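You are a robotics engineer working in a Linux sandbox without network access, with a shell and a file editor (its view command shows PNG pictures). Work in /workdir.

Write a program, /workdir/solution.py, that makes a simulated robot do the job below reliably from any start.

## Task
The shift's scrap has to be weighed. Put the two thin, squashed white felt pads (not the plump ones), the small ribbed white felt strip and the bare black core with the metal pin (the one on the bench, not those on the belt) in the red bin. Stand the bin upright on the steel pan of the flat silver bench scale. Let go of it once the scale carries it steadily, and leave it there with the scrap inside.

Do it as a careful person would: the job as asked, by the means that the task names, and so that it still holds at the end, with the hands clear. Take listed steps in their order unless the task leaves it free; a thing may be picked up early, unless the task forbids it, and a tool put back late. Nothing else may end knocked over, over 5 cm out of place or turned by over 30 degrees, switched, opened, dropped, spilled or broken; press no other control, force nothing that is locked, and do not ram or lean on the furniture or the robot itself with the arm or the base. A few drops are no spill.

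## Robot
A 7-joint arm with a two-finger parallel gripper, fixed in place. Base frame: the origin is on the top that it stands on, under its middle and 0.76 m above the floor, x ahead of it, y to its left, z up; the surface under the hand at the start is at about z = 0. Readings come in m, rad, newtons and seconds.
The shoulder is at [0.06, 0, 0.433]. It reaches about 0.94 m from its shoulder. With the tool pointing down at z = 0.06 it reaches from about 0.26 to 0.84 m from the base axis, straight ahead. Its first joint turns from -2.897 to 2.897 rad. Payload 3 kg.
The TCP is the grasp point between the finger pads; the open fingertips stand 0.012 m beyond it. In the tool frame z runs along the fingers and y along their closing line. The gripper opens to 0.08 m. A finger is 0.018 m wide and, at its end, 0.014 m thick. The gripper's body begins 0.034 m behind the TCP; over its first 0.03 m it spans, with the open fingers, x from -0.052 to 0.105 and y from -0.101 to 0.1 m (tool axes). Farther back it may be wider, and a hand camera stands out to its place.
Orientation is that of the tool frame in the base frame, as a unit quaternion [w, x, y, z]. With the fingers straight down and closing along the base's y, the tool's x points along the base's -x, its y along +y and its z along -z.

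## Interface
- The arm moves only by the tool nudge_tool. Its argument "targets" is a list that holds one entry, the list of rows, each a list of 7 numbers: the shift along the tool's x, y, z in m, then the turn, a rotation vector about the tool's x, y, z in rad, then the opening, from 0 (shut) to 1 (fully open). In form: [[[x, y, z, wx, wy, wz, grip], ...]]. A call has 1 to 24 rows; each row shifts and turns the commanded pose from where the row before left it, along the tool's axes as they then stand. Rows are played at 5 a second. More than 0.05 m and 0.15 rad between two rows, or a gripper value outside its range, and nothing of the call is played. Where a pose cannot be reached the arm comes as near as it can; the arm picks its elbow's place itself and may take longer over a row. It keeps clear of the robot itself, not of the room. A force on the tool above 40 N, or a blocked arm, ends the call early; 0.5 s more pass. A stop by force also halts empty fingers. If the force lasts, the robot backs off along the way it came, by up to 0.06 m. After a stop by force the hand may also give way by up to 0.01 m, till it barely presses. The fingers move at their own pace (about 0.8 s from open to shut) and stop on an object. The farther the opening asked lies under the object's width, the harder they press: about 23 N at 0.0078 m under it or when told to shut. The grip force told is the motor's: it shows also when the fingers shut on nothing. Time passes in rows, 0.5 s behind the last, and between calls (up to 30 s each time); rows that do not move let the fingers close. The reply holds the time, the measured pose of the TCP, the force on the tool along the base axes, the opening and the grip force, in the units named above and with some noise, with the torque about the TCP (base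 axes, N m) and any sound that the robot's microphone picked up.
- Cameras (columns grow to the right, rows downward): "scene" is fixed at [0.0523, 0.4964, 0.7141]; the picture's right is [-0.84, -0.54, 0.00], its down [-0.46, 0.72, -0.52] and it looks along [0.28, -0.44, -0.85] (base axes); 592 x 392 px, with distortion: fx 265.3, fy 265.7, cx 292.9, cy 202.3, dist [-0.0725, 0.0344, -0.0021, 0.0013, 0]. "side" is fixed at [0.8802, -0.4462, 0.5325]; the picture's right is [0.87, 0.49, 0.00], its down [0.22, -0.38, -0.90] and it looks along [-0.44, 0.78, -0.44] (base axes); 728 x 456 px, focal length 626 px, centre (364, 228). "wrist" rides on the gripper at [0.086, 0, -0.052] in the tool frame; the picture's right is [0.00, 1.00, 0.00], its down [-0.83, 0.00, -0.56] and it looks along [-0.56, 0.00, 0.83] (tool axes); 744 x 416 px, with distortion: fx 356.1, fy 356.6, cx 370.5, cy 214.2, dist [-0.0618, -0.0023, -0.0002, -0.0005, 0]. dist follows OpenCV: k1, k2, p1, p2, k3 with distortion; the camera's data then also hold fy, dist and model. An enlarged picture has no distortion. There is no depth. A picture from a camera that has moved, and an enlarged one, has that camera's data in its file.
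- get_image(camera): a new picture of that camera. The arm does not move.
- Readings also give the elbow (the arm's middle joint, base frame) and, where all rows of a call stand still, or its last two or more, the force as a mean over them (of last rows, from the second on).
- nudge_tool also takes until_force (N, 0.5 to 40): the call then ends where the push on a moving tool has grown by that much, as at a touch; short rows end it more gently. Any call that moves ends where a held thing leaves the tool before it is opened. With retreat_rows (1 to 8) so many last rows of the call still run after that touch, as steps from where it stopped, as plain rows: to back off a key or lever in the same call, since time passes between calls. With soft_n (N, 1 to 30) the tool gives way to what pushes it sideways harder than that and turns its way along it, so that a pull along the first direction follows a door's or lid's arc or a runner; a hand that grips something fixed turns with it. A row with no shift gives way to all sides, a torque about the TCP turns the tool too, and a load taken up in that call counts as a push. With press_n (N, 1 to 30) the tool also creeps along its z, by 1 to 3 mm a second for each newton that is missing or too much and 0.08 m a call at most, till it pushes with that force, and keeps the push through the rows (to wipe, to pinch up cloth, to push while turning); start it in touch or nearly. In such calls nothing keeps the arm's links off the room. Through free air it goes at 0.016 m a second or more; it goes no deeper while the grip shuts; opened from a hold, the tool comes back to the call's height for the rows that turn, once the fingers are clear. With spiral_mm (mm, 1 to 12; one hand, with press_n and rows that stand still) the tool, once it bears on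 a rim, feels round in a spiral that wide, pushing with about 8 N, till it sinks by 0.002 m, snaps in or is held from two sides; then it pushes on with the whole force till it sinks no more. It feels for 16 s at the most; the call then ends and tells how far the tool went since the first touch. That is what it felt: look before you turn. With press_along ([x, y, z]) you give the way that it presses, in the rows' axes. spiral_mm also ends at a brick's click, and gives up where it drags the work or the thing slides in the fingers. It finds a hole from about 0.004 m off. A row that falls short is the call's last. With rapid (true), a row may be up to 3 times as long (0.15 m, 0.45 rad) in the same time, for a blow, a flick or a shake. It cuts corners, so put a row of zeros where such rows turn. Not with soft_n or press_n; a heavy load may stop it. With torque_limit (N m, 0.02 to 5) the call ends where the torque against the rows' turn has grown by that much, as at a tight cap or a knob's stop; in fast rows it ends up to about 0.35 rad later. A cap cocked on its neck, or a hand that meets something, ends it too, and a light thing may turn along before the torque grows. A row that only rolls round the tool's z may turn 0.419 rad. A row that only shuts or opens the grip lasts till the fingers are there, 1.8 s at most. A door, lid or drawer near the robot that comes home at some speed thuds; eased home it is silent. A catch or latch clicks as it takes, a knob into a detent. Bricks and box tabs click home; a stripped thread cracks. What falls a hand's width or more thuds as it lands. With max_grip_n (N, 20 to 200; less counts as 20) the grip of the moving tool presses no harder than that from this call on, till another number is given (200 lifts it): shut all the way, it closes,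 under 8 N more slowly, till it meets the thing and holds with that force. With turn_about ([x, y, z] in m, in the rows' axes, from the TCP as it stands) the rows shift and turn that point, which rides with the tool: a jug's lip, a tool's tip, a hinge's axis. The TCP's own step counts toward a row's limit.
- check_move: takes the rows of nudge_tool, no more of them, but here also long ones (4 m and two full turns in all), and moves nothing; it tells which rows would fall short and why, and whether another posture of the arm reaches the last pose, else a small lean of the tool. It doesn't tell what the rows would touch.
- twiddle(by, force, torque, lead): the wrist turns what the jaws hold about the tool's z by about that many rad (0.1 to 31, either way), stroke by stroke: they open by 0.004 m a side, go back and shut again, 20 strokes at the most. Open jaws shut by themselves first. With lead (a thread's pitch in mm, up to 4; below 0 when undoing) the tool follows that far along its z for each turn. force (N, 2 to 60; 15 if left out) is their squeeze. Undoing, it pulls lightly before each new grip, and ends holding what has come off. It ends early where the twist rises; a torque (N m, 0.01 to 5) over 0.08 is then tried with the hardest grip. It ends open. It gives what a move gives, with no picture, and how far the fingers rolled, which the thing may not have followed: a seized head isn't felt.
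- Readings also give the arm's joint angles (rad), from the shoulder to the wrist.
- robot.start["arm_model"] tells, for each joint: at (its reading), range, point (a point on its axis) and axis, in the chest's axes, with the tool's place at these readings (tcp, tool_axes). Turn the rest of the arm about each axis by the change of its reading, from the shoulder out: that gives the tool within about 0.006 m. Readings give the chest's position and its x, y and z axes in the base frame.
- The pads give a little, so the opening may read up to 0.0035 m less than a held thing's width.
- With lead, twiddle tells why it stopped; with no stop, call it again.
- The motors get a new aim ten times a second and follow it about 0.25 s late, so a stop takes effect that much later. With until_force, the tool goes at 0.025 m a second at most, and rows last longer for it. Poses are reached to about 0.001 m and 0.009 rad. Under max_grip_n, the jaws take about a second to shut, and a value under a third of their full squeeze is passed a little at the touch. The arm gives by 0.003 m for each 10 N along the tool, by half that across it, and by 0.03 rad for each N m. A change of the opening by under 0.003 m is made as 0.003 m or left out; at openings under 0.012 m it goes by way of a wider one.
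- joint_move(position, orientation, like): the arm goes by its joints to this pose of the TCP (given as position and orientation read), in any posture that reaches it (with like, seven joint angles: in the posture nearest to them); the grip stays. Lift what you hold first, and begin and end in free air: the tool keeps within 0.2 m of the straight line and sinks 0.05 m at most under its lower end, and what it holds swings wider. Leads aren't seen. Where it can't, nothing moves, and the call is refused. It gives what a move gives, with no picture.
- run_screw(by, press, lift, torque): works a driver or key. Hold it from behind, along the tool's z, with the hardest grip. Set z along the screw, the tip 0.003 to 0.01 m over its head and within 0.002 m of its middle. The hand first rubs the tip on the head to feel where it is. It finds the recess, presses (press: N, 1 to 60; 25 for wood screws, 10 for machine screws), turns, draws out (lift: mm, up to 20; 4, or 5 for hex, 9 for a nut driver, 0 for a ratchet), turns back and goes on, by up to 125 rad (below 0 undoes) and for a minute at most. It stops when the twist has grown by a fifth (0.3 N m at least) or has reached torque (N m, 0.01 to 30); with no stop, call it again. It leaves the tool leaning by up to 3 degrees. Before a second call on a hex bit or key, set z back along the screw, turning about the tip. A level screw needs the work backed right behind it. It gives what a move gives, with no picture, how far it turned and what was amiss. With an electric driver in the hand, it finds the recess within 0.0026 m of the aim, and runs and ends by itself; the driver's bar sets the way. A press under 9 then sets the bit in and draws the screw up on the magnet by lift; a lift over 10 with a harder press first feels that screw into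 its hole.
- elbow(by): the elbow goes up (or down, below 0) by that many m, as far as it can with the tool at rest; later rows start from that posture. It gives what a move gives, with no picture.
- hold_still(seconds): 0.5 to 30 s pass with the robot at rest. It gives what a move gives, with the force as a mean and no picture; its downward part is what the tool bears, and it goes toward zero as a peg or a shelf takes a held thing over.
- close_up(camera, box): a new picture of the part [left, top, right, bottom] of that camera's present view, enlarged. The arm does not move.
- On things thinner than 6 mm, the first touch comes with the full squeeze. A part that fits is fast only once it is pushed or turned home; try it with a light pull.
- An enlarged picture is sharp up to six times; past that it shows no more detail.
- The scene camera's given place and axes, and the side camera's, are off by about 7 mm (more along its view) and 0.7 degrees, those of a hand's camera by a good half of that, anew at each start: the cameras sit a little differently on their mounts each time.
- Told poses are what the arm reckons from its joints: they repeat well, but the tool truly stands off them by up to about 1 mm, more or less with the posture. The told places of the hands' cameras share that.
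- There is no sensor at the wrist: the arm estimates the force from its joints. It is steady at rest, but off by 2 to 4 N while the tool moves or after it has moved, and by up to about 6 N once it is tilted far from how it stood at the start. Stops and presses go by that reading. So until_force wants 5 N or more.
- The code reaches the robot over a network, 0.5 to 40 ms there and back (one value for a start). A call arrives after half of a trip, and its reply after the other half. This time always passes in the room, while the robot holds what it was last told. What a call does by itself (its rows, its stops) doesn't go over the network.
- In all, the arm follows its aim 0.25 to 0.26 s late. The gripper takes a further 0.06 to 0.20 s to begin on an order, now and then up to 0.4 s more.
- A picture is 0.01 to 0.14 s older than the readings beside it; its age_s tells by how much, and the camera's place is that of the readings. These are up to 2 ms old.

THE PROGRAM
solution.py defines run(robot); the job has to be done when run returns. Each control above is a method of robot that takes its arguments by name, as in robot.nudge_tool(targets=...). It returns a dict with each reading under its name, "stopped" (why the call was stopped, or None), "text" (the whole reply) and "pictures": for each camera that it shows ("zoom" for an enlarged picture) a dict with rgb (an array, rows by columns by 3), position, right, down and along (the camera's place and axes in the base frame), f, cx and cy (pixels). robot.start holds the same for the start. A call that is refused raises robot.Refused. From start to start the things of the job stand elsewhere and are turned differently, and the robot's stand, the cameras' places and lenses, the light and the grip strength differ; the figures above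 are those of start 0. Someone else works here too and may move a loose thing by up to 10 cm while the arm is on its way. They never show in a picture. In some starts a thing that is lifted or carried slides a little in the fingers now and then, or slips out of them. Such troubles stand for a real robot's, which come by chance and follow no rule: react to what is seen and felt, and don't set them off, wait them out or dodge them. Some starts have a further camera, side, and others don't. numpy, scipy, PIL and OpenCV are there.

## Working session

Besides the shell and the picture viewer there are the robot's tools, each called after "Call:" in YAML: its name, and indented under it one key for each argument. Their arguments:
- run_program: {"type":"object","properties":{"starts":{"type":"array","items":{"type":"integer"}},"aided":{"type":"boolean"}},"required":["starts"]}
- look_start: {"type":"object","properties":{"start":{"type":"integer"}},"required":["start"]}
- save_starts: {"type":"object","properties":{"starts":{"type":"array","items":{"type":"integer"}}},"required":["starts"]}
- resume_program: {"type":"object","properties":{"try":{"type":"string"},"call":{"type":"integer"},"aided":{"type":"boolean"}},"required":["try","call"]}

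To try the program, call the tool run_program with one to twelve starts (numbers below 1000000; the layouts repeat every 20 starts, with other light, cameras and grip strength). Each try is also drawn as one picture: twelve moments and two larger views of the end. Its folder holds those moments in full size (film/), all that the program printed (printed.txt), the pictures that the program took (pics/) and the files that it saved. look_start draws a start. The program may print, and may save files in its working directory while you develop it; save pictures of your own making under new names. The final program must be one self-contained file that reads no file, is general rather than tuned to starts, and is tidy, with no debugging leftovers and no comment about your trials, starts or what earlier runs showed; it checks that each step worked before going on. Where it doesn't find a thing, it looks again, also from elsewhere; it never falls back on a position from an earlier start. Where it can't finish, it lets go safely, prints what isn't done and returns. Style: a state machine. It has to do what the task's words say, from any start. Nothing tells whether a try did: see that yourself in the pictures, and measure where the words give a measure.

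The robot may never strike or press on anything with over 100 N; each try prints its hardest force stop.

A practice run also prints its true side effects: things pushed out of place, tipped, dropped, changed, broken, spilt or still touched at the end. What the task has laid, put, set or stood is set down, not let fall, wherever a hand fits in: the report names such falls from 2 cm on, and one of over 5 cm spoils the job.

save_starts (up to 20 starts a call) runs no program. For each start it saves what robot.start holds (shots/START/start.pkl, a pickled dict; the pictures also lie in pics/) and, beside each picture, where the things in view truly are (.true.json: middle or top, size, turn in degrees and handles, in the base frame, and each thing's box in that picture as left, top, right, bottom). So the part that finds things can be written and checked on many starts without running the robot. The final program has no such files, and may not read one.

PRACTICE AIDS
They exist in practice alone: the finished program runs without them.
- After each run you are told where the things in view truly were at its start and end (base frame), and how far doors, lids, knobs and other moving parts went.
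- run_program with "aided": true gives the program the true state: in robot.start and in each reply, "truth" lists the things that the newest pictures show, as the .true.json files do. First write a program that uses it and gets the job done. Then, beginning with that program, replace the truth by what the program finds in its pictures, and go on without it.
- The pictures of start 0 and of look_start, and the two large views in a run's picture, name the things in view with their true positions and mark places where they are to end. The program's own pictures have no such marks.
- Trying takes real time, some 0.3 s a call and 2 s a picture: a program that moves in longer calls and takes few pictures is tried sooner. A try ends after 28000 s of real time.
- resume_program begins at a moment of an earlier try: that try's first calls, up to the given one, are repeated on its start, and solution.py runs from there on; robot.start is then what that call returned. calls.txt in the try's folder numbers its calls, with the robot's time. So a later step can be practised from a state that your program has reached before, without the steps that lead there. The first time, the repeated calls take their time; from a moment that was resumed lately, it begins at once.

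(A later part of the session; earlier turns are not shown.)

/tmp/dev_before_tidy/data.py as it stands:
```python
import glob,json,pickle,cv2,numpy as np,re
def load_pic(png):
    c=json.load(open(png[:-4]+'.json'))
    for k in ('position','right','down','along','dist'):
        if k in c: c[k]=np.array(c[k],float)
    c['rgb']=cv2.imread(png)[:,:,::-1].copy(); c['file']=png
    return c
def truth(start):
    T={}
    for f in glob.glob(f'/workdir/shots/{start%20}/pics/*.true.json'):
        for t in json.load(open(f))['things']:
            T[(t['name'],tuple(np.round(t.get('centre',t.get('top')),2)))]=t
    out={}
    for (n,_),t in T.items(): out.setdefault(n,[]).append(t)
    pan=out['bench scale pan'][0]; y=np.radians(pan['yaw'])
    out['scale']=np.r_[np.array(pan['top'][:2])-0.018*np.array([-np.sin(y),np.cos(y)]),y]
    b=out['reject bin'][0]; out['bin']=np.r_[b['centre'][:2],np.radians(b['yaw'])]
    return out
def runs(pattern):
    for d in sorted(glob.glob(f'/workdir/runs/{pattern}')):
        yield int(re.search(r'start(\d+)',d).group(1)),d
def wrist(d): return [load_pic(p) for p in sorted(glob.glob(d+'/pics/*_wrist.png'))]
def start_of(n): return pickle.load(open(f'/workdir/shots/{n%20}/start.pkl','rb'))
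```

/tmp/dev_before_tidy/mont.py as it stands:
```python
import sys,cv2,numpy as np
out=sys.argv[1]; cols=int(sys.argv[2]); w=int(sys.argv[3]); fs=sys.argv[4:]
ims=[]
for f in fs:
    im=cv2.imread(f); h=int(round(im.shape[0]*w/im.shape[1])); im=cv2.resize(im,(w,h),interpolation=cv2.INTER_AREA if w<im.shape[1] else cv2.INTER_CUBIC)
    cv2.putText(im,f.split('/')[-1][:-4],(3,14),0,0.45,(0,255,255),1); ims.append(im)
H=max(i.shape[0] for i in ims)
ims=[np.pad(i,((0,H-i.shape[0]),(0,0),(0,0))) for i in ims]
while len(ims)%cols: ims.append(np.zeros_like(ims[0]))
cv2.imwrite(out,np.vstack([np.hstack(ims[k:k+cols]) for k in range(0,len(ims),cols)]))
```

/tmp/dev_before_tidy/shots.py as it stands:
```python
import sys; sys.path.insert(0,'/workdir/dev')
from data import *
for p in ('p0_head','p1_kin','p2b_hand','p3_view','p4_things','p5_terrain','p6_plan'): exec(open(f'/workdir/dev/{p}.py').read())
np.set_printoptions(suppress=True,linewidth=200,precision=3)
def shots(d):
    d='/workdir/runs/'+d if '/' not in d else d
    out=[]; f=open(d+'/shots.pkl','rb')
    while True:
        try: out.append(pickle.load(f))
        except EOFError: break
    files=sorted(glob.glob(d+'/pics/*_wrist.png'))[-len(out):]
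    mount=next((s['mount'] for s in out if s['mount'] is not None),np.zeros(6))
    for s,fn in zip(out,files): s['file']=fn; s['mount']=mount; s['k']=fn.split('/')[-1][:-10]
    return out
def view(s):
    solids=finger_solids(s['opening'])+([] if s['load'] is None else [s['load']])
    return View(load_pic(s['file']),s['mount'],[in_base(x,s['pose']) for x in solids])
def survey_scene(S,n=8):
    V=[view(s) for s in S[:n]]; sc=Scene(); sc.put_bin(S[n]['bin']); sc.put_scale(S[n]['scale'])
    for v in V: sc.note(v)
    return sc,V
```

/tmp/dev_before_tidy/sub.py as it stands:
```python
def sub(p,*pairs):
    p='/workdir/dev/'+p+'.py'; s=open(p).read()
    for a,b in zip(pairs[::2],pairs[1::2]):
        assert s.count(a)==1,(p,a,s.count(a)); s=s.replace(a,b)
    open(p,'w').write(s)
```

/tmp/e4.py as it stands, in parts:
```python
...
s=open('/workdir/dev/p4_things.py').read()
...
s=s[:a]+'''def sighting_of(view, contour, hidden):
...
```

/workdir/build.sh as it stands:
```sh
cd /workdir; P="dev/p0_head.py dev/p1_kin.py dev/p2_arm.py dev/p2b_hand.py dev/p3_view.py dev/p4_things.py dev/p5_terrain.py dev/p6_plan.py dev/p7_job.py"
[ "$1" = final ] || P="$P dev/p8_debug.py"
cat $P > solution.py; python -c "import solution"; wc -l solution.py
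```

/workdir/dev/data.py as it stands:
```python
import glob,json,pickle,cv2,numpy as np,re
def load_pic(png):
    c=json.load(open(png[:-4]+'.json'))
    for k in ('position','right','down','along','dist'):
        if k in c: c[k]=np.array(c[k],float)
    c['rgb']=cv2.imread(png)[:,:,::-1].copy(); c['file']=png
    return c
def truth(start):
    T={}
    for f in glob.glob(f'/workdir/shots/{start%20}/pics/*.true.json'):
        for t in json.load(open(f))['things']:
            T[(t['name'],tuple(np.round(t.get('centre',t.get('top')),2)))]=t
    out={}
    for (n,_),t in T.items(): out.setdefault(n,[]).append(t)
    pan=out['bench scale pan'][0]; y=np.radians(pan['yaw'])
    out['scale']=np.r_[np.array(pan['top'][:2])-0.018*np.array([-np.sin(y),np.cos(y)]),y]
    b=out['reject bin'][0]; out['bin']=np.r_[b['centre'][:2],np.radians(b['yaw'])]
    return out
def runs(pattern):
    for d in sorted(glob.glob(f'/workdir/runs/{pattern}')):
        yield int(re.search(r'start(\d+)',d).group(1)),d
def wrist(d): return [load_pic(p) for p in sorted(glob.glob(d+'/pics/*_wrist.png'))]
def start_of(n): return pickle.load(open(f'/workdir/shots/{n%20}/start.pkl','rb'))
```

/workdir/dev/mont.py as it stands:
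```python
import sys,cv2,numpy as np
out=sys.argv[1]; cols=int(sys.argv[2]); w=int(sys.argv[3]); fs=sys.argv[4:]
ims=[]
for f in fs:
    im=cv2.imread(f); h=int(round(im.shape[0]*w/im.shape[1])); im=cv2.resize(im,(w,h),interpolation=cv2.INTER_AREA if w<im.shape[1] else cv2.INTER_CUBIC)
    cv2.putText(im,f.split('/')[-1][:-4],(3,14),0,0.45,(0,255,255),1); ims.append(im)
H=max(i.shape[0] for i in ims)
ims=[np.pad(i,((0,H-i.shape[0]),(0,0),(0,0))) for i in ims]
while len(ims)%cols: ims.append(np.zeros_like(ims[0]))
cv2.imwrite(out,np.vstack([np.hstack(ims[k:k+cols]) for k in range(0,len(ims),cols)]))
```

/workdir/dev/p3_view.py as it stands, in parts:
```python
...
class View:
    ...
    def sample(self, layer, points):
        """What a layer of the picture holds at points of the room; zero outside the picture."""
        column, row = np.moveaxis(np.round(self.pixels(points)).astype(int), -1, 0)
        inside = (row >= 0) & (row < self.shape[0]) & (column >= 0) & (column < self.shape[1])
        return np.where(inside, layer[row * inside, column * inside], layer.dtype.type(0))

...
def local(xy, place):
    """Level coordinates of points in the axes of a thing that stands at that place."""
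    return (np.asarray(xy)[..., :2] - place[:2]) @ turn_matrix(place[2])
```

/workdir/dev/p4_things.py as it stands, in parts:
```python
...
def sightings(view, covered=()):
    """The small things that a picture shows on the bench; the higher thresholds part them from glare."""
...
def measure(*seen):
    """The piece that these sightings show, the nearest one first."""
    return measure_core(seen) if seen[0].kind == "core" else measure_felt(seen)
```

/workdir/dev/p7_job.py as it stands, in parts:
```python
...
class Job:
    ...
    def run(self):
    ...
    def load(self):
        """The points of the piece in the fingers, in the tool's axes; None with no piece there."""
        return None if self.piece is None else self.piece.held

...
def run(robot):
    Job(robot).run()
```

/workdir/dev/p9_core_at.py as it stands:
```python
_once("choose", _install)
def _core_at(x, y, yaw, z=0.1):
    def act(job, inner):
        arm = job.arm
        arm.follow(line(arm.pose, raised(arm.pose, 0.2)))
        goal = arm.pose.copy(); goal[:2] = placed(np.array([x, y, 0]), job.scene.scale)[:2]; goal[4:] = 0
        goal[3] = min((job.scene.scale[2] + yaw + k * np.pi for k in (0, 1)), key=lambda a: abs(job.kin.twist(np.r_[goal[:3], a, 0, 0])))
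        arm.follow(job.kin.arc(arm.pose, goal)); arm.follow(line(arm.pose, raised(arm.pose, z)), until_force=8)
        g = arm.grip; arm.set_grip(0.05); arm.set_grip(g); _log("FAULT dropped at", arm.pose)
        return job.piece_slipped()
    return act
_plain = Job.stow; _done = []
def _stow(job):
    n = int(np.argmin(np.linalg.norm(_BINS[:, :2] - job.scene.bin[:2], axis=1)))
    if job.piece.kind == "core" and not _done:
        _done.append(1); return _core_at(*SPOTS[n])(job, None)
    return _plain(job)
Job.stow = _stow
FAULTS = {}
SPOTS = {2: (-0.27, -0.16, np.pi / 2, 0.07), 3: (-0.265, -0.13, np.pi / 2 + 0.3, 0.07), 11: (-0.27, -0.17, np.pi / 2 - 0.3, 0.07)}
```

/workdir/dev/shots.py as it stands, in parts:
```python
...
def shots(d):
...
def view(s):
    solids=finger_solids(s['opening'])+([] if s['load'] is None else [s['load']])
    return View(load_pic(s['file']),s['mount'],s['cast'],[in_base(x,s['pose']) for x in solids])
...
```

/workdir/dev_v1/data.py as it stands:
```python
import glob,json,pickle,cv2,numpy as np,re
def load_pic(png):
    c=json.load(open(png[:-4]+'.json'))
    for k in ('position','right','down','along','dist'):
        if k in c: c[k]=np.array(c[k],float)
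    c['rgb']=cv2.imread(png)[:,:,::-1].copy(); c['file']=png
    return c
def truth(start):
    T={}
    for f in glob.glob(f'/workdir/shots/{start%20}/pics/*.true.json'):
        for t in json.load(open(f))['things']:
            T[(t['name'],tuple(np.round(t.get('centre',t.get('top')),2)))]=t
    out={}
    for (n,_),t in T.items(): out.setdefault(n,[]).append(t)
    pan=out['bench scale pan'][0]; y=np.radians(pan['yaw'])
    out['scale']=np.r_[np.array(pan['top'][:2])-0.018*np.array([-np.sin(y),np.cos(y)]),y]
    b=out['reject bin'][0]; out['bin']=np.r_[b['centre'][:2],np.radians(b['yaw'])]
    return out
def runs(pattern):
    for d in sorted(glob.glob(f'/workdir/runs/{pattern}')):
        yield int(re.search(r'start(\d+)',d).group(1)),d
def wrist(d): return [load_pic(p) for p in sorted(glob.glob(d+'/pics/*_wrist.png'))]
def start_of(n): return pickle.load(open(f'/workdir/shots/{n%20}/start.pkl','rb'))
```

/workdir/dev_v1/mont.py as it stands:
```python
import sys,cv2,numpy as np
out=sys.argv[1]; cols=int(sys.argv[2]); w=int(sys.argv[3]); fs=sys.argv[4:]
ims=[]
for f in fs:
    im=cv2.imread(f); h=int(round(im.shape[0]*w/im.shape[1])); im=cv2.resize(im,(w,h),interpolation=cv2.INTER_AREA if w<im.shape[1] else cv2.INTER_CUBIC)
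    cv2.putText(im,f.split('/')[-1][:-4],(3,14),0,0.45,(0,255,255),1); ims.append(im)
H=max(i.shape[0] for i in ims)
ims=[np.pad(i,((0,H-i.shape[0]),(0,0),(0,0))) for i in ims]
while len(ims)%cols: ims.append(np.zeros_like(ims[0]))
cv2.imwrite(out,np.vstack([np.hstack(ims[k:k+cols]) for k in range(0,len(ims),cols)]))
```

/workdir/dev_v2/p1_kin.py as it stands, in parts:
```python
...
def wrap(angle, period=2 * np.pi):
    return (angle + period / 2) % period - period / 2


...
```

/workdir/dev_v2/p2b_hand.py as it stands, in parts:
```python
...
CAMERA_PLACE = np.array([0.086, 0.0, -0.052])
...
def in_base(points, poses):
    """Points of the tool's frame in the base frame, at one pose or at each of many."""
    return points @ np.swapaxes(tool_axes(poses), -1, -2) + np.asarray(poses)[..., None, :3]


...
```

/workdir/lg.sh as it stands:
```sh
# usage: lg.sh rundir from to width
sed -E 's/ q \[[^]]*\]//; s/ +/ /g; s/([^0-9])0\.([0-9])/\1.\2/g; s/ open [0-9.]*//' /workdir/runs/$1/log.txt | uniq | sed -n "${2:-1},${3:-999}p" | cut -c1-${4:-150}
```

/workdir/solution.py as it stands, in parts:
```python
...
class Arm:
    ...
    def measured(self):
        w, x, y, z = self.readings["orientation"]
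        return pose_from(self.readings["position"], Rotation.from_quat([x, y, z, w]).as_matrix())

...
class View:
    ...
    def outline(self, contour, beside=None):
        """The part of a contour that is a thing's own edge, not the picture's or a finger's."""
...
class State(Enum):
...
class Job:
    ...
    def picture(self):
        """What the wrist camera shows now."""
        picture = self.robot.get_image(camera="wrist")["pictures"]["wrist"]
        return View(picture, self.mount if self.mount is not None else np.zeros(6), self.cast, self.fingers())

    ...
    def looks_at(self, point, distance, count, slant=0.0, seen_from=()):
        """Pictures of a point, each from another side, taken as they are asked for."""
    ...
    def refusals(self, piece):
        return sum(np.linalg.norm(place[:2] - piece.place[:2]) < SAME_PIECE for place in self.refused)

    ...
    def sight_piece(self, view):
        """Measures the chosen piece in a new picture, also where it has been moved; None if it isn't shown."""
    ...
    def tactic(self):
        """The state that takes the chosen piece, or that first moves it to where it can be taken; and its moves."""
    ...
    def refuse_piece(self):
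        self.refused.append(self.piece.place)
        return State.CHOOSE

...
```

```bash
cd /workdir; cat > dev/shots_at.py <<'E'
import sys,subprocess; sys.path.insert(0,'/workdir/dev')
from shots import *
S=[s for s in shots(sys.argv[1]) if float(sys.argv[2])<=s['time']<=float(sys.argv[3])]
print([(round(s['time'],1),s['k']) for s in S], S[0]['mount'], S[0]['cast'])
subprocess.run(['python','/workdir/dev/mont.py','/tmp/m.png',sys.argv[4],sys.argv[5]]+[s['file'] for s in S])
E
timeout 100 python dev/shots_at.py 042_start102 189 225 3 500; sh lg.sh 042_start102 | grep -v -E "cand|CHOOSE" | awk '$1>229 && $1<300' | cut -c1-130 | head -30
```

```text
 229.8 find_bin [.163 .417 2.522 0. ]
 229.8 contents {'felt': 3, 'core': 0}
 236.9 find_bin [.162 .416 2.52 0. ]
 236.9 contents {'felt': 2, 'core': 0}
 236.9 INSPECT at [.292 .37 .329 2.793 0. 0. ]
 241.6 sight core [.542 .486 .986] size [26. 42. 19.] mis .83 n1
 241.6 APPROACH at [ .479 .431 .122 1.396 -.262 0. ]
 245.3 sight core [.54 .481 .844] size [26. 42. 19.] mis .92 n1
 245.3 line_up None 0
 245.3 APPROACH at [ .479 .539 .091 .463 -.419 0. ]
 245.3 travel failed 0 ()
 245.3 INSPECT at [ .479 .539 .091 .463 -.419 0. ]
 248.8 sight core [.543 .485 .95 ] size [26. 42. 19.] mis .96 n1
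 248.8 APPROACH at [ .438 .455 .122 .698 -.262 0. ]
 251.1 sight core [.557 .487 2.331] size [26. 42. 19.] mis 1.06 n2
 251.1 INSPECT at [ .487 .533 .091 .688 -.419 0. ]
 254.0 sight core [.54 .485 .908] size [26. 42. 19.] mis .82 n1
 254.0 APPROACH at [ .503 .442 .122 .698 -.262 0. ]
 256.5 sight core [.542 .482 .867] size [26. 42. 19.] mis .96 n1
 257.9 line_up (2.1784 [[ .516 .553 .018 6.889 -.419 0. ] [ .55 .459 .018 6.889 -.419 0. ]]) 1
 257.9 SHOVE at [ .49 .534 .091 .606 -.419 0. ]
 273.6 INSPECT at [ .518 .454 .091 .606 -.419 0. ]
 275.8 sight None
 275.8 SEARCH at [ .507 .421 .122 1.047 -.262 0. ]
 279.7 INSPECT at [.496 .561 .262 2.094 .785 0. ]
 285.0 sight core [.561 .431 .653] size [26. 42. 19.] mis .84 n1
 285.0 APPROACH at [ .499 .381 .122 .698 -.262 0. ]
 288.2 sight core [.55 .433 .42 ] size [26. 42. 19.] mis .55 n1
 288.2 line_up None 8
 288.2 APPROACH at [ .6 .404 .091 1.438 -.419 0. ]Traceback (most recent call last):
  File "/workdir/dev/shots_at.py", line 3, in <module>
    S=[s for s in shots(sys.argv[1]) if float(sys.argv[2])<=s['time']<=float(sys.argv[3])]
                  ~~~~~^^^^^^^^^^^^^
  File "/workdir/dev/shots.py", line 13, in shots
    p=load_pic(d+'/pics/000_wrist.png'); ax=np.array([p['right'],p['down'],p['along']]).T@np.array([[0,1,0],[-0.827,0,-0.562],[-0.562,0,0.827]])
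  File "/workdir/dev/data.py", line 3, in load_pic
    c=json.load(open(png[:-4]+'.json'))
                ~~~~^^^^^^^^^^^^^^^^^^
FileNotFoundError: [Errno 2] No such file or directory: '/workdir/runs/042_start102/pics/000_wrist.json'
```

View /tmp/m.png

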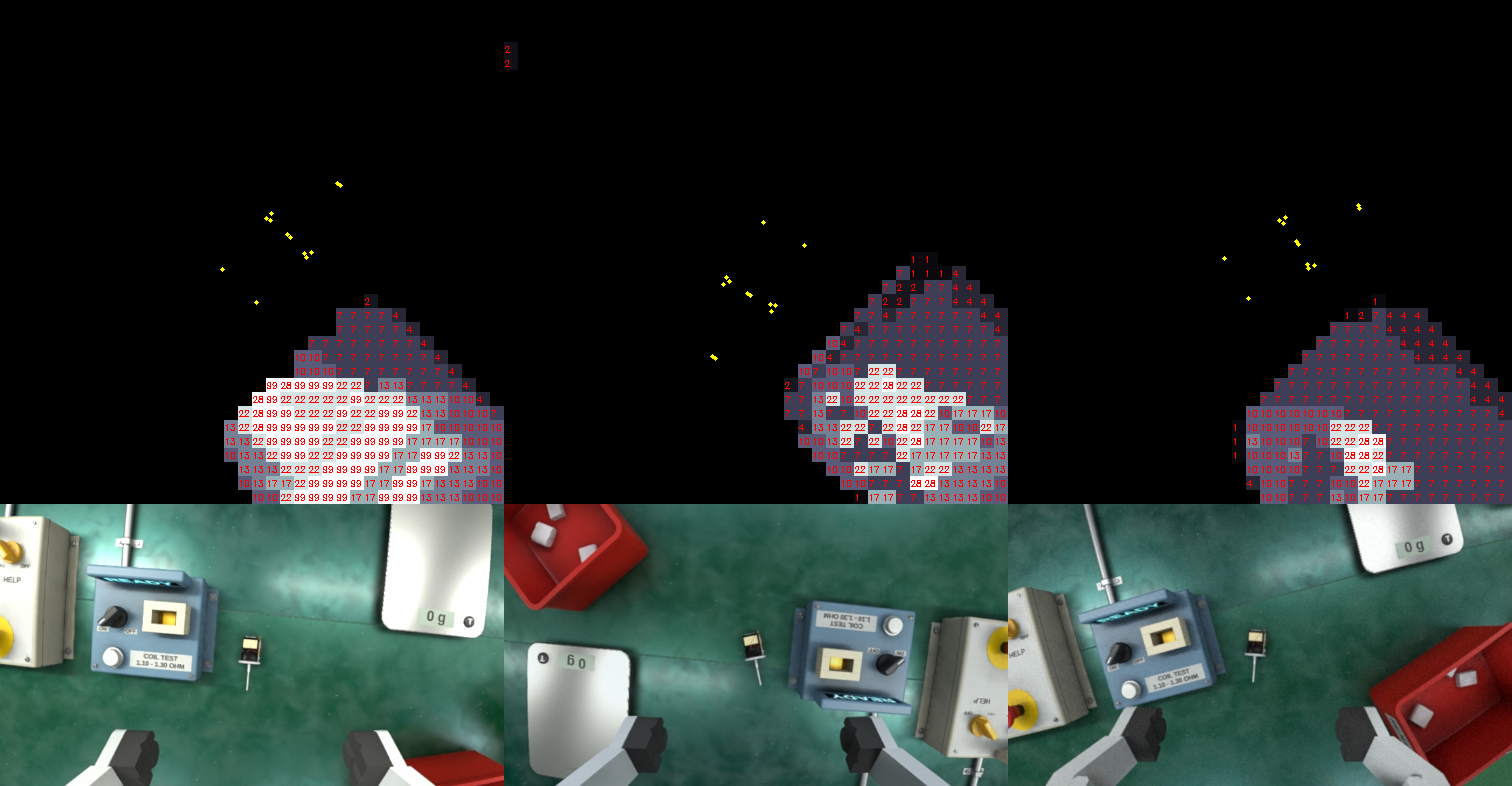

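```bash
cd /workdir; sed -i "s#p=load_pic(d+'/pics/000_wrist.png')#p=load_pic(sorted(glob.glob(d+'/pics/*_wrist.png'))[0])#" dev/shots.py; timeout 100 python dev/shots_at.py 042_start102 189 225 3 500
```

```text
[(189.5, '160'), (192.9, '163'), (196.9, '166'), (201.6, '170'), (204.9, '173'), (208.9, '176'), (211.2, '180'), (215.4, '183'), (220.3, '186'), (224.1, '190')] [ 0.    -0.002  0.001 -0.002 -0.003  0.002] 0.9585232138633728
```

View /tmp/m.png

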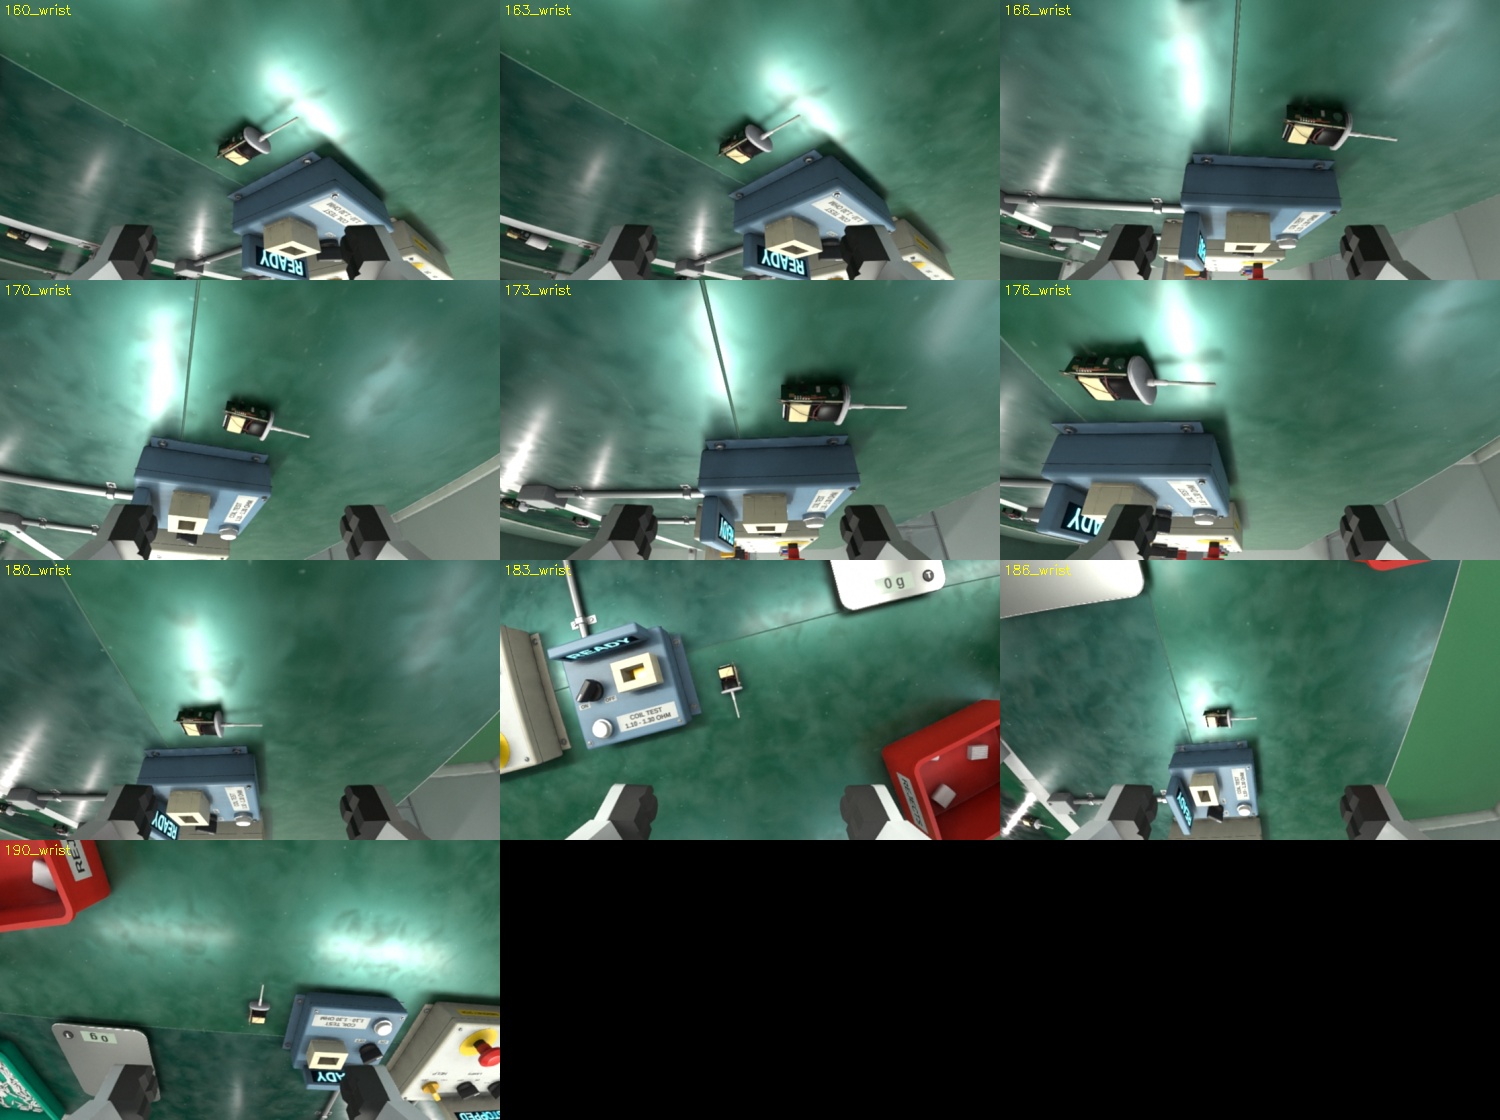

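```bash
cd /workdir
cat > dev/core_err.py <<'E'
import sys,os; sys.path.insert(0,'/workdir/dev')
from shots import *
rows=[]
for n,d in list(runs('037*'))+list(runs('040*'))+list(runs('041*')):
    S=shots(d); t=truth(n)['core with a torn wire'][0]; yaw=np.radians(t['yaw']); c=np.array(t['centre'][:2]); R=[]
    for s in S[8:]:
        cam=in_base(CAMERA_PLACE[None],s['pose'])[0]; off=cam-np.r_[c,0]
        if np.linalg.norm(off)>0.42 or s['holding_bin']: continue
        v=view(s)
        if not v.sample(v.shown,np.r_[c,0.01]): continue
        for g in sightings(v):
            if g.kind=='core' and np.linalg.norm(g.xy-c)<0.045 and g.whole:
                p=measure(g); R.append((n,np.linalg.norm(off),np.degrees(np.arccos(off[2]/np.linalg.norm(off))),np.degrees(wrap(np.arctan2(off[1],off[0])-yaw)),*(1000*local(p.place,np.r_[c,yaw,0])),np.degrees(wrap(p.place[2]-yaw)),p.misfit))
    rows+=R
R=np.array(rows); np.save('/tmp/core_err.npy',R); R[:,6]=np.degrees(wrap(np.radians(R[:,6]-180)))
for lo,hi in ((0,20),(20,35),(35,50),(50,90)):
    r=R[(R[:,2]>=lo)&(R[:,2]<hi)]
    print('slant',lo,hi,len(r),'x',np.percentile(r[:,4],[0,10,50,90,100]).round(1),'y',np.percentile(r[:,5],[0,10,50,90,100]).round(1),'yaw',np.percentile(r[:,6],[0,10,50,90,100]).round(0),'mis',np.percentile(r[:,7],[50,90]).round(2))
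E
OMP_NUM_THREADS=1 OPENBLAS_NUM_THREADS=1 timeout 500 python dev/core_err.py
```

```text
Traceback (most recent call last):
  File "/workdir/dev/core_err.py", line 18, in <module>
    print('slant',lo,hi,len(r),'x',np.percentile(r[:,4],[0,10,50,90,100]).round(1),'y',np.percentile(r[:,5],[0,10,50,90,100]).round(1),'yaw',np.percentile(r[:,6],[0,10,50,90,100]).round(0),'mis',np.percentile(r[:,7],[50,90]).round(2))
                                   ~~~~~~~~~~~~~^^^^^^^^^^^^^^^^^^^^^^^^^
IndexError: index -1 is out of bounds for axis 0 with size 0
```

```bash
cd /workdir; python - <<'E'
import numpy as np
np.set_printoptions(suppress=True,linewidth=200,precision=2)
R=np.load('/tmp/core_err.npy'); R[:,6]=(R[:,6]-180+180)%360-180
for lo,hi in ((20,35),(35,50),(50,90)):
    r=R[(R[:,2]>=lo)&(R[:,2]<hi)]
    if len(r): print('slant',lo,hi,len(r),'x',np.percentile(r[:,4],[0,10,50,90,100]).round(1),'y',np.percentile(r[:,5],[0,10,50,90,100]).round(1),'yaw',np.percentile(r[:,6],[0,10,50,90,100]).round(0),'mis',np.percentile(r[:,7],[50,90]).round(2))
r=R[R[:,2]>50]; print(r[np.argsort(r[:,3])][:,[0,2,3,4,5,6,7]])
E
```

```text
slant 20 35 9 x [0.7 0.9 1.6 2.  2.2] y [13.6 14.5 18.5 20.1 20.4] yaw [-2. -2. -2. -1. -1.] mis [0.37 0.43]
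slant 35 50 29 x [-9.7 -7.  -1.   2.8  5.8] y [12.5 14.9 16.5 19.5 21.3] yaw [-9. -6.  1. 11. 12.] mis [0.78 0.9 ]
slant 50 90 15 x [-6.8 -5.1 -1.   1.7 22.7] y [-19.2   1.2   5.3  18.6  19.1] yaw [-170.   -2.    1.  165.  169.] mis [0.81 0.96]
[[ 179.     58.65 -100.77    1.48   18.95   -1.94    0.58]
 [ 166.     57.9   -97.75    1.57   18.04   -1.76    0.49]
 [ 129.     57.32  -94.72   -0.47   19.11   -0.72    0.48]
 [ 174.     62.37    1.17   22.65  -19.24 -169.55    1.16]
 [ 173.     52.66   10.03   -6.19   17.97    9.77    0.88]
 [ 173.     52.78   10.04   -6.76   18.19    9.72    0.9 ]
 [ 163.     50.22   59.19   -2.48   11.7     0.85    0.86]
 [ 178.     62.73   60.61   -3.55    4.42    1.47    0.94]
 [ 179.     62.65   61.24   -3.13    5.35    1.48    0.98]
 [ 166.     63.76   63.15   -3.45    4.5     3.36    0.81]
 [ 173.     63.9    65.46   -0.95    2.08  160.29    0.79]
 [ 173.     63.84   65.53   -0.12    3.62  167.5     0.83]
 [ 162.     64.02   65.7    -0.75    4.32  168.99    0.78]
 [ 129.     63.69   66.33   -2.06    0.57  160.07    0.81]
 [ 163.     51.79  101.04    1.71   11.13   -0.58    0.64]]
```

```bash
cd /workdir; python - <<'E'
import sys; sys.path.insert(0,'/workdir/dev')
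from sub import sub
sub('p7_job', '''    APPROACH = auto()
''', '''    APPROACH = auto()
    LAST_LOOK = auto()
    AIM = auto()
''',
'''        """Looks at the chosen piece from near by and from low down, where its thickness shows."""
        last_look = [in_base(CAMERA_PLACE[None], move[0])[0] for _, move in self.tactic()[1][:1]]
        self.aims, sighted = 0, False
        for view in self.looks_at(np.r_[self.piece.place[:2], 0.006], 0.22, 3, 1.0, last_look):
''', '''        """Looks at the chosen piece from near by.

        Felt is looked at from low down, where its thickness shows; the core from above, which hides its green side.
        """
        felt = self.piece.kind == "felt"
        other_looks = [in_base(CAMERA_PLACE[None], move[0])[0] for _, move in self.tactic()[1][:1]] if felt else []
        if self.refusals(self.piece):
            other_looks += [sighting.outline.view.position for sighting in self.piece.seen]
        self.aims, sighted = 0, False
        for view in self.looks_at(np.r_[self.piece.place[:2], 0.006], 0.22, 3, 1.0 if felt else 0.0, other_looks):
''',
'''        """Goes over the piece, for a last look at whether it lies where it was thought to."""
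''', '''        """Goes over the piece, unless the bin must first be taken out of the way."""
''',
'''            return self.refuse_piece()
        view = self.picture()
        piece = self.sight_piece(view)
''', '''            return self.refuse_piece()
        # From where a shove begins, the piece shows too aslant to be measured.
        return State.AIM if state is State.SHOVE else State.LAST_LOOK

    def last_look(self):
        """Makes sure that the piece lies where it was thought to."""
        view = self.picture()
        piece = self.sight_piece(view)
''',
'''                return State.INSPECT
        if self.piece.misfit > 1.7 or self.piece.plump:
''', '''                return State.INSPECT
        return State.AIM

    def aim(self):
        """Lines the hand up with the piece, if it has the shape of scrap."""
        if self.piece.misfit > 1.7 or self.piece.plump:
''')
E
sh build.sh; cat dev/p9_fault.py >> solution.py; cat dev/p9_core_at.py | head -3; sed -n '/^def _core_at/,$p' runs/041_start102/solution.py >> solution.py; python -c "import solution"; tail -2 solution.py
```

```text
1924 solution.py
_once("choose", _install)
def _core_at(x, y, yaw, z=0.1):
    def act(job, inner):
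FAULTS = {}
SPOTS = {2: (-0.27, -0.16, np.pi / 2, 0.07), 3: (-0.265, -0.13, np.pi / 2 + 0.3, 0.07), 11: (-0.27, -0.17, np.pi / 2 - 0.3, 0.07)}
```

Call:
run_program:
  starts: [102,163,131]

```text
start 102: the program ran to its end; ended at 299 s after 217 calls; force stops 0; side effects: none; picture: runs/044_start102/film.png
truly, at the start (base frame, m): crushed pad middle [0.675, 0.337, 0.006], turned -10.0 degrees; reject bin middle [0.162, 0.418, 0.043], turned 144.0 degrees; crushed pad middle [0.547, 0.359, 0.006], turned -2.0 degrees; ribbed felt strip middle [0.417, 0.601, 0.005], turned -135.0 degrees; core with a torn wire middle [0.41, 0.481, 0.009], turned -135.0 degrees; bench scale pan top [0.472, 0.164, 0.018], turned -135.0 degrees; bench scale tare button middle [0.36, 0.199, 0.019], slid to -0.0 (shut 0.0, open 0.002); bench scale middle [0.46, 0.177, 0.009], turned -135.0 degrees
truly, at the end (base frame, m): crushed pad middle [0.519, 0.155, 0.027], turned 108.0 degrees; reject bin middle [0.469, 0.164, 0.061], turned 135.0 degrees; crushed pad middle [0.464, 0.217, 0.027], turned -17.0 degrees; ribbed felt strip middle [0.429, 0.128, 0.026], turned -67.0 degrees; core with a torn wire middle [0.451, 0.117, 0.031], turned -131.0 degrees; bench scale pan top [0.472, 0.164, 0.018], turned -135.0 degrees; bench scale middle [0.46, 0.177, 0.009], turned -135.0 degrees; bench scale tare button middle [0.36, 0.199, 0.019], slid to -0.0 (shut 0.0, open 0.002); wick sleeve middle [0.322, 0.006, 0.009], turned -155.0 degrees; wick sleeve middle [0.346, -0.014, 0.009], turned -57.0 degrees; wick sleeve middle [0.303, 0.023, 0.008], turned -72.0 degrees; wick sleeve middle [0.291, 0.027, 0.013], turned -82.0 degrees; wick sleeve middle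 [0.313, 0.002, 0.014], turned -117.0 degrees; wick sleeve middle [0.348, -0.018, 0.009], turned -55.0 degrees; wick sleeve middle [0.357, -0.024, 0.009], turned -59.0 degrees; wick sleeve middle [0.305, 0.018, 0.009], turned -72.0 degrees
truly, parts that move: bench scale tare button slides from 0 (shut) to 2 (open) mm: -0 at the start, -0 to -0 on the way, -0 at the end; test key slides from 0 (shut) to 5 (open) mm: -0 at the start, -0 to -0 on the way, -0 at the end; tester power switch turns from 0 (shut) to 90 (open) degrees: 90 at the start, 90 to 90 on the way, 90 at the end; call lamp switch turns from 0 (shut) to 90 (open) degrees: 0 at the start, 0 to 0 on the way, 0 at the end; bench lamp switch turns from 0 (shut) to 90 (open) degrees: 90 at the start, 90 to 90 on the way, 90 at the end; emergency stop slides from 0 (shut) to 9 (open) mm: -0 at the start, -0 to -0 on the way, -0 at the end

start 163: the program ran to its end; ended at 263 s after 185 calls; force stops 0; side effects: none; picture: runs/044_start163/film.png
truly, at the start (base frame, m): crushed pad middle [0.746, 0.338, 0.006], turned -10.0 degrees; reject bin middle [0.314, 0.358, 0.043], turned -91.0 degrees; crushed pad middle [0.618, 0.359, 0.006], turned -2.0 degrees; ribbed felt strip middle [0.488, 0.601, 0.005], turned -135.0 degrees; core with a torn wire middle [0.481, 0.481, 0.009], turned -135.0 degrees; bench scale pan top [0.543, 0.164, 0.018], turned -135.0 degrees; wick sleeve middle [0.384, 0.002, 0.014], turned -117.0 degrees; wick sleeve middle [0.388, -0.016, 0.014], turned -74.0 degrees; wick sleeve middle [0.39, -0.02, 0.014], turned -74.0 degrees; wick sleeve middle [0.4, -0.014, 0.011], turned -108.0 degrees; wick sleeve middle [0.416, -0.014, 0.009], turned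 -57.0 degrees; wick sleeve middle [0.419, -0.018, 0.009], turned -55.0 degrees; wick sleeve middle [0.403, -0.01, 0.009], turned -107.0 degrees; wick sleeve middle [0.427, -0.024, 0.009], turned -59.0 degrees; wick sleeve middle [0.424, -0.045, 0.013], turned -70.0 degrees; wick sleeve middle [0.392, -0.025, 0.012], turned -77.0 degrees
truly, at the end (base frame, m): crushed pad middle [0.58, 0.196, 0.027], turned 113.0 degrees; reject bin middle [0.545, 0.161, 0.061], turned -45.0 degrees; crushed pad middle [0.548, 0.109, 0.027], turned -17.0 degrees; ribbed felt strip middle [0.509, 0.127, 0.026], turned -68.0 degrees; core with a torn wire middle [0.593, 0.177, 0.032], turned -160.0 degrees; bench scale pan top [0.543, 0.164, 0.018], turned -135.0 degrees; bench scale middle [0.53, 0.177, 0.009], turned -135.0 degrees; bench scale tare button middle [0.431, 0.199, 0.019], slid to -0.0 (shut 0.0, open 0.002); wick sleeve middle [0.416, -0.014, 0.009], turned -57.0 degrees; wick sleeve middle [0.393, 0.006, 0.009], turned -155.0 degrees; wick sleeve middle [0.427, -0.024, 0.009], turned -59.0 degrees; wick sleeve middle [0.419, -0.018, 0.009], turned -55.0 degrees; wick sleeve middle [0.384, 0.002, 0.014], turned -117.0 degrees; wick sleeve middle [0.421, -0.022, 0.009], turned -59.0 degrees; wick sleeve middle [0.374, 0.023, 0.008], turned -72.0 degrees; wick sleeve middle [0.403, -0.01, 0.009], turned -107.0 degrees
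truly, parts that move: bench scale tare button slides from 0 (shut) to 2 (open) mm: -0 at the start, -0 to -0 on the way, -0 at the end; test key slides from 0 (shut) to 5 (open) mm: -0 at the start, -0 to -0 on the way, -0 at the end; tester power switch turns from 0 (shut) to 90 (open) degrees: 90 at the start, 90 to 90 on the way, 90 at the end; emergency stop slides from 0 (shut) to 9 (open) mm: -0 at the start, -0 to -0 on the way, -0 at the end; call lamp switch turns from 0 (shut) to 90 (open) degrees: 0 at the start, 0 to 0 on the way, 0 at the end; bench lamp switch turns from 0 (shut) to 90 (open) degrees: 90 at the start, 90 to 90 on the way, 90 at the end; counter zero key slides from 0 (shut) to 5 (open) mm: -0 at the start, -0 to -0 on the way, -0 at the end

start 131: the program ran to its end; ended at 249 s after 183 calls; force stops 0; side effects: none; picture: runs/044_start131/film.png
truly, at the start (base frame, m): crushed pad middle [0.746, 0.338, 0.006], turned -10.0 degrees; reject bin middle [0.3, 0.405, 0.043], turned 153.0 degrees; crushed pad middle [0.618, 0.359, 0.006], turned -2.0 degrees; ribbed felt strip middle [0.488, 0.601, 0.005], turned -135.0 degrees; core with a torn wire middle [0.481, 0.481, 0.009], turned -135.0 degrees; bench scale pan top [0.543, 0.164, 0.018], turned -135.0 degrees; bench scale tare button middle [0.431, 0.199, 0.019], slid to -0.0 (shut 0.0, open 0.002); bench scale middle [0.53, 0.177, 0.009], turned -135.0 degrees; wick sleeve middle [0.357, 0.031, 0.012], turned -79.0 degrees; wick sleeve middle [0.362, 0.027, 0.013], turned -82.0 degrees; wick sleeve middle [0.356, 0.039, 0.009], turned -86.0 degrees; wick sleeve middle [0.36, 0.034, 0.009], turned -84.0 degrees; wick sleeve middle [0.371,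 0.027, 0.009], turned -74.0 degrees; wick sleeve middle [0.345, 0.017, 0.017], turned 3.0 degrees; wick sleeve middle [0.374, 0.023, 0.008], turned -72.0 degrees; wick sleeve middle [0.382, 0.029, 0.005], turned -117.0 degrees
truly, at the end (base frame, m): crushed pad middle [0.546, 0.118, 0.027], turned -18.0 degrees; reject bin middle [0.539, 0.167, 0.061], turned 135.0 degrees; crushed pad middle [0.567, 0.204, 0.027], turned -15.0 degrees; ribbed felt strip middle [0.508, 0.12, 0.026], turned -53.0 degrees; core with a torn wire middle [0.589, 0.186, 0.031], turned -159.0 degrees; bench scale pan top [0.543, 0.164, 0.018], turned -135.0 degrees; bench scale middle [0.53, 0.177, 0.009], turned -135.0 degrees; bench scale tare button middle [0.431, 0.199, 0.019], slid to -0.0 (shut 0.0, open 0.002); wick sleeve middle [0.393, 0.006, 0.009], turned -155.0 degrees; wick sleeve middle [0.374, 0.023, 0.008], turned -72.0 degrees; wick sleeve middle [0.362, 0.027, 0.013], turned -82.0 degrees; wick sleeve middle [0.416, -0.014, 0.009], turned -57.0 degrees; wick sleeve middle [0.384, 0.002, 0.014], turned -117.0 degrees; wick sleeve middle [0.376, 0.018, 0.009], turned -72.0 degrees; wick sleeve middle [0.419, -0.018, 0.009], turned -55.0 degrees; wick sleeve middle [0.357, 0.031, 0.012], turned -79.0 degrees
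truly, parts that move: bench scale tare button slides from 0 (shut) to 2 (open) mm: -0 at the start, -0 to -0 on the way, -0 at the end; test key slides from 0 (shut) to 5 (open) mm: -0 at the start, -0 to -0 on the way, -0 at the end; tester power switch turns from 0 (shut) to 90 (open) degrees: 90 at the start, 90 to 90 on the way, 90 at the end; emergency stop slides from 0 (shut) to 9 (open) mm: -0 at the start, -0 to -0 on the way, -0 at the end; call lamp switch turns from 0 (shut) to 90 (open) degrees: 0 at the start, 0 to 0 on the way, 0 at the end; bench lamp switch turns from 0 (shut) to 90 (open) degrees: 90 at the start, 90 to 90 on the way, 90 at the end; counter zero key slides from 0 (shut) to 5 (open) mm: -0 at the start, -0 to -0 on the way, -0 at the end
```

```bash
cd /workdir; for r in $(ls runs | tail -3); do echo == $r; sh lg.sh $r | awk '/FAULT dropped/{f=1} f&&n++<60' | grep -v -E "cand|CHOOSE|AIM|LAST_LOOK|INSPECT|APPROACH" | cut -c1-120 | awk '{print} /STOW/{exit}'; done
```

```text
== 044_start102
 177.9 FAULT dropped at [.537 .48 .07 2.358 0. 0. ]
 180.6 SEARCH at [.537 .48 .15 2.358 0. 0. ]
 185.5 swing True
 192.6 sight core [.538 .478 .757] size [26. 42. 19.] mis .32 n1
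 200.2 line_up (1.4505 [[ .567 .447 .018 7.04 -.419 0. ] [ .498 .52 .018 7.04 -.419 0. ]]) 8
 200.2 SHOVE at [ .543 .425 .091 .757 -.419 0. ]
 221.1 sight core [.477 .546 .719] size [26. 42. 19.] mis .44 n1 part
 225.8 sight core [.476 .552 .816] size [26. 42. 19.] mis .80 n1
 229.8 sight core [.476 .548 .729] size [26. 42. 19.] mis .42 n2
 231.4 line_up (.0042 [[.476 .548 .015 2.3 0. 0. ]]) 8
 231.4 PICK at [.476 .548 .095 2.3 0. 0. ]
 239.4 pinch ok .0210 .0251 20.4000 3.2s
 239.4 STOW at [.476 .548 .015 2.3 0. 0. ]
== 044_start131
 145.6 FAULT dropped at [.599 .488 .07 2.06 0. 0. ]
 148.4 SEARCH at [.599 .488 .15 2.06 0. 0. ]
 154.7 sight core [.6 .487 .378] size [26. 42. 19.] mis .31 n1
 160.5 line_up (1.0950 [[ .637 .458 .018 7.185 -.419 0. ] [ .558 .52 .018 7.185 -.419 0. ]]) 8
 160.5 SHOVE at [ .616 .433 .091 .902 -.419 0. ]
 180.2 sight core [.526 .537 .635] size [26. 42. 19.] mis .43 n1 part
 183.3 sight core [.522 .542 3.604] size [26. 42. 19.] mis .65 n1
 186.3 sight core [.524 .539 .621] size [26. 42. 19.] mis .45 n2
 187.9 line_up (.0082 [[.524 .539 .015 2.192 0. 0. ]]) 8
 187.9 PICK at [.524 .539 .095 2.192 0. 0. ]
 196.5 pinch ok .0210 .0251 20.5000 3.7s
 196.5 STOW at [.524 .539 .015 2.192 0. 0. ]
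== 044_start163
 159.2 FAULT dropped at [ .626 .455 .07 -.483 0. 0. ]
 161.9 SEARCH at [ .626 .455 .15 -.483 0. 0. ]
 168.5 sight core [.627 .458 4.214] size [26. 42. 19.] mis .31 n1
 175.6 line_up (1.1767 [[ .614 .501 .018 6.57 -.419 0. ] [ .642 .406 .018 6.57 -.419 0. ]]) 8
 175.6 SHOVE at [ .583 .492 .091 .287 -.419 0. ]
 196.0 sight core [.635 .377 4.743] size [26. 42. 19.] mis .57 n1
 200.1 sight core [.637 .379 4.702] size [26. 42. 19.] mis .43 n1
 201.8 line_up (.2131 [[ .637 .379 .016 6.273 -.175 0. ]]) 8
 201.8 PICK at [ .623 .379 .095 -.01 -.175 0. ]
 209.6 pinch ok .0210 .0251 21.3000 3.2s
 209.6 STOW at [ .637 .379 .016 -.01 -.175 0. ]
```

```bash
cd /workdir; sh build.sh; cat odd.sh
```

```text
1924 solution.py
# usage: odd.sh runprefix : the unusual lines of each log
for d in /workdir/runs/$1*; do echo "== $(basename $d): $(grep -c '^ *[0-9.]* [A-Z]' $d/log.txt) states; $(grep '^ *[0-9.]* [A-Z]' $d/log.txt | awk '{print $2}' | sed 's/SURVEY/Su/;s/CHOOSE/./;s/INSPECT/i/;s/APPROACH/a/;s/PICK/p/;s/STOW/s/;s/SEARCH/SE/;s/FIND_BIN/FB/;s/COUNT/c/;s/FIND_SCALE/fs/;s/GRIP_BIN/g/;s/CARRY_BIN/k/;s/CHECK_SCALE/h/;s/SET_BIN_DOWN/d/;s/VERIFY/v/' | tr '\n' ' ' | sed 's/\. i a p s/IPS/g')"
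sh /workdir/lg.sh $(basename $d) | grep -E "stop |short|failed|None|cannot|swing|elbow|False|lowered|final|contents" | grep -v "stop stopped in row [0-9]*: the force on the tool changed" | cut -c1-${2:-110} | head -${3:-14}; done
```

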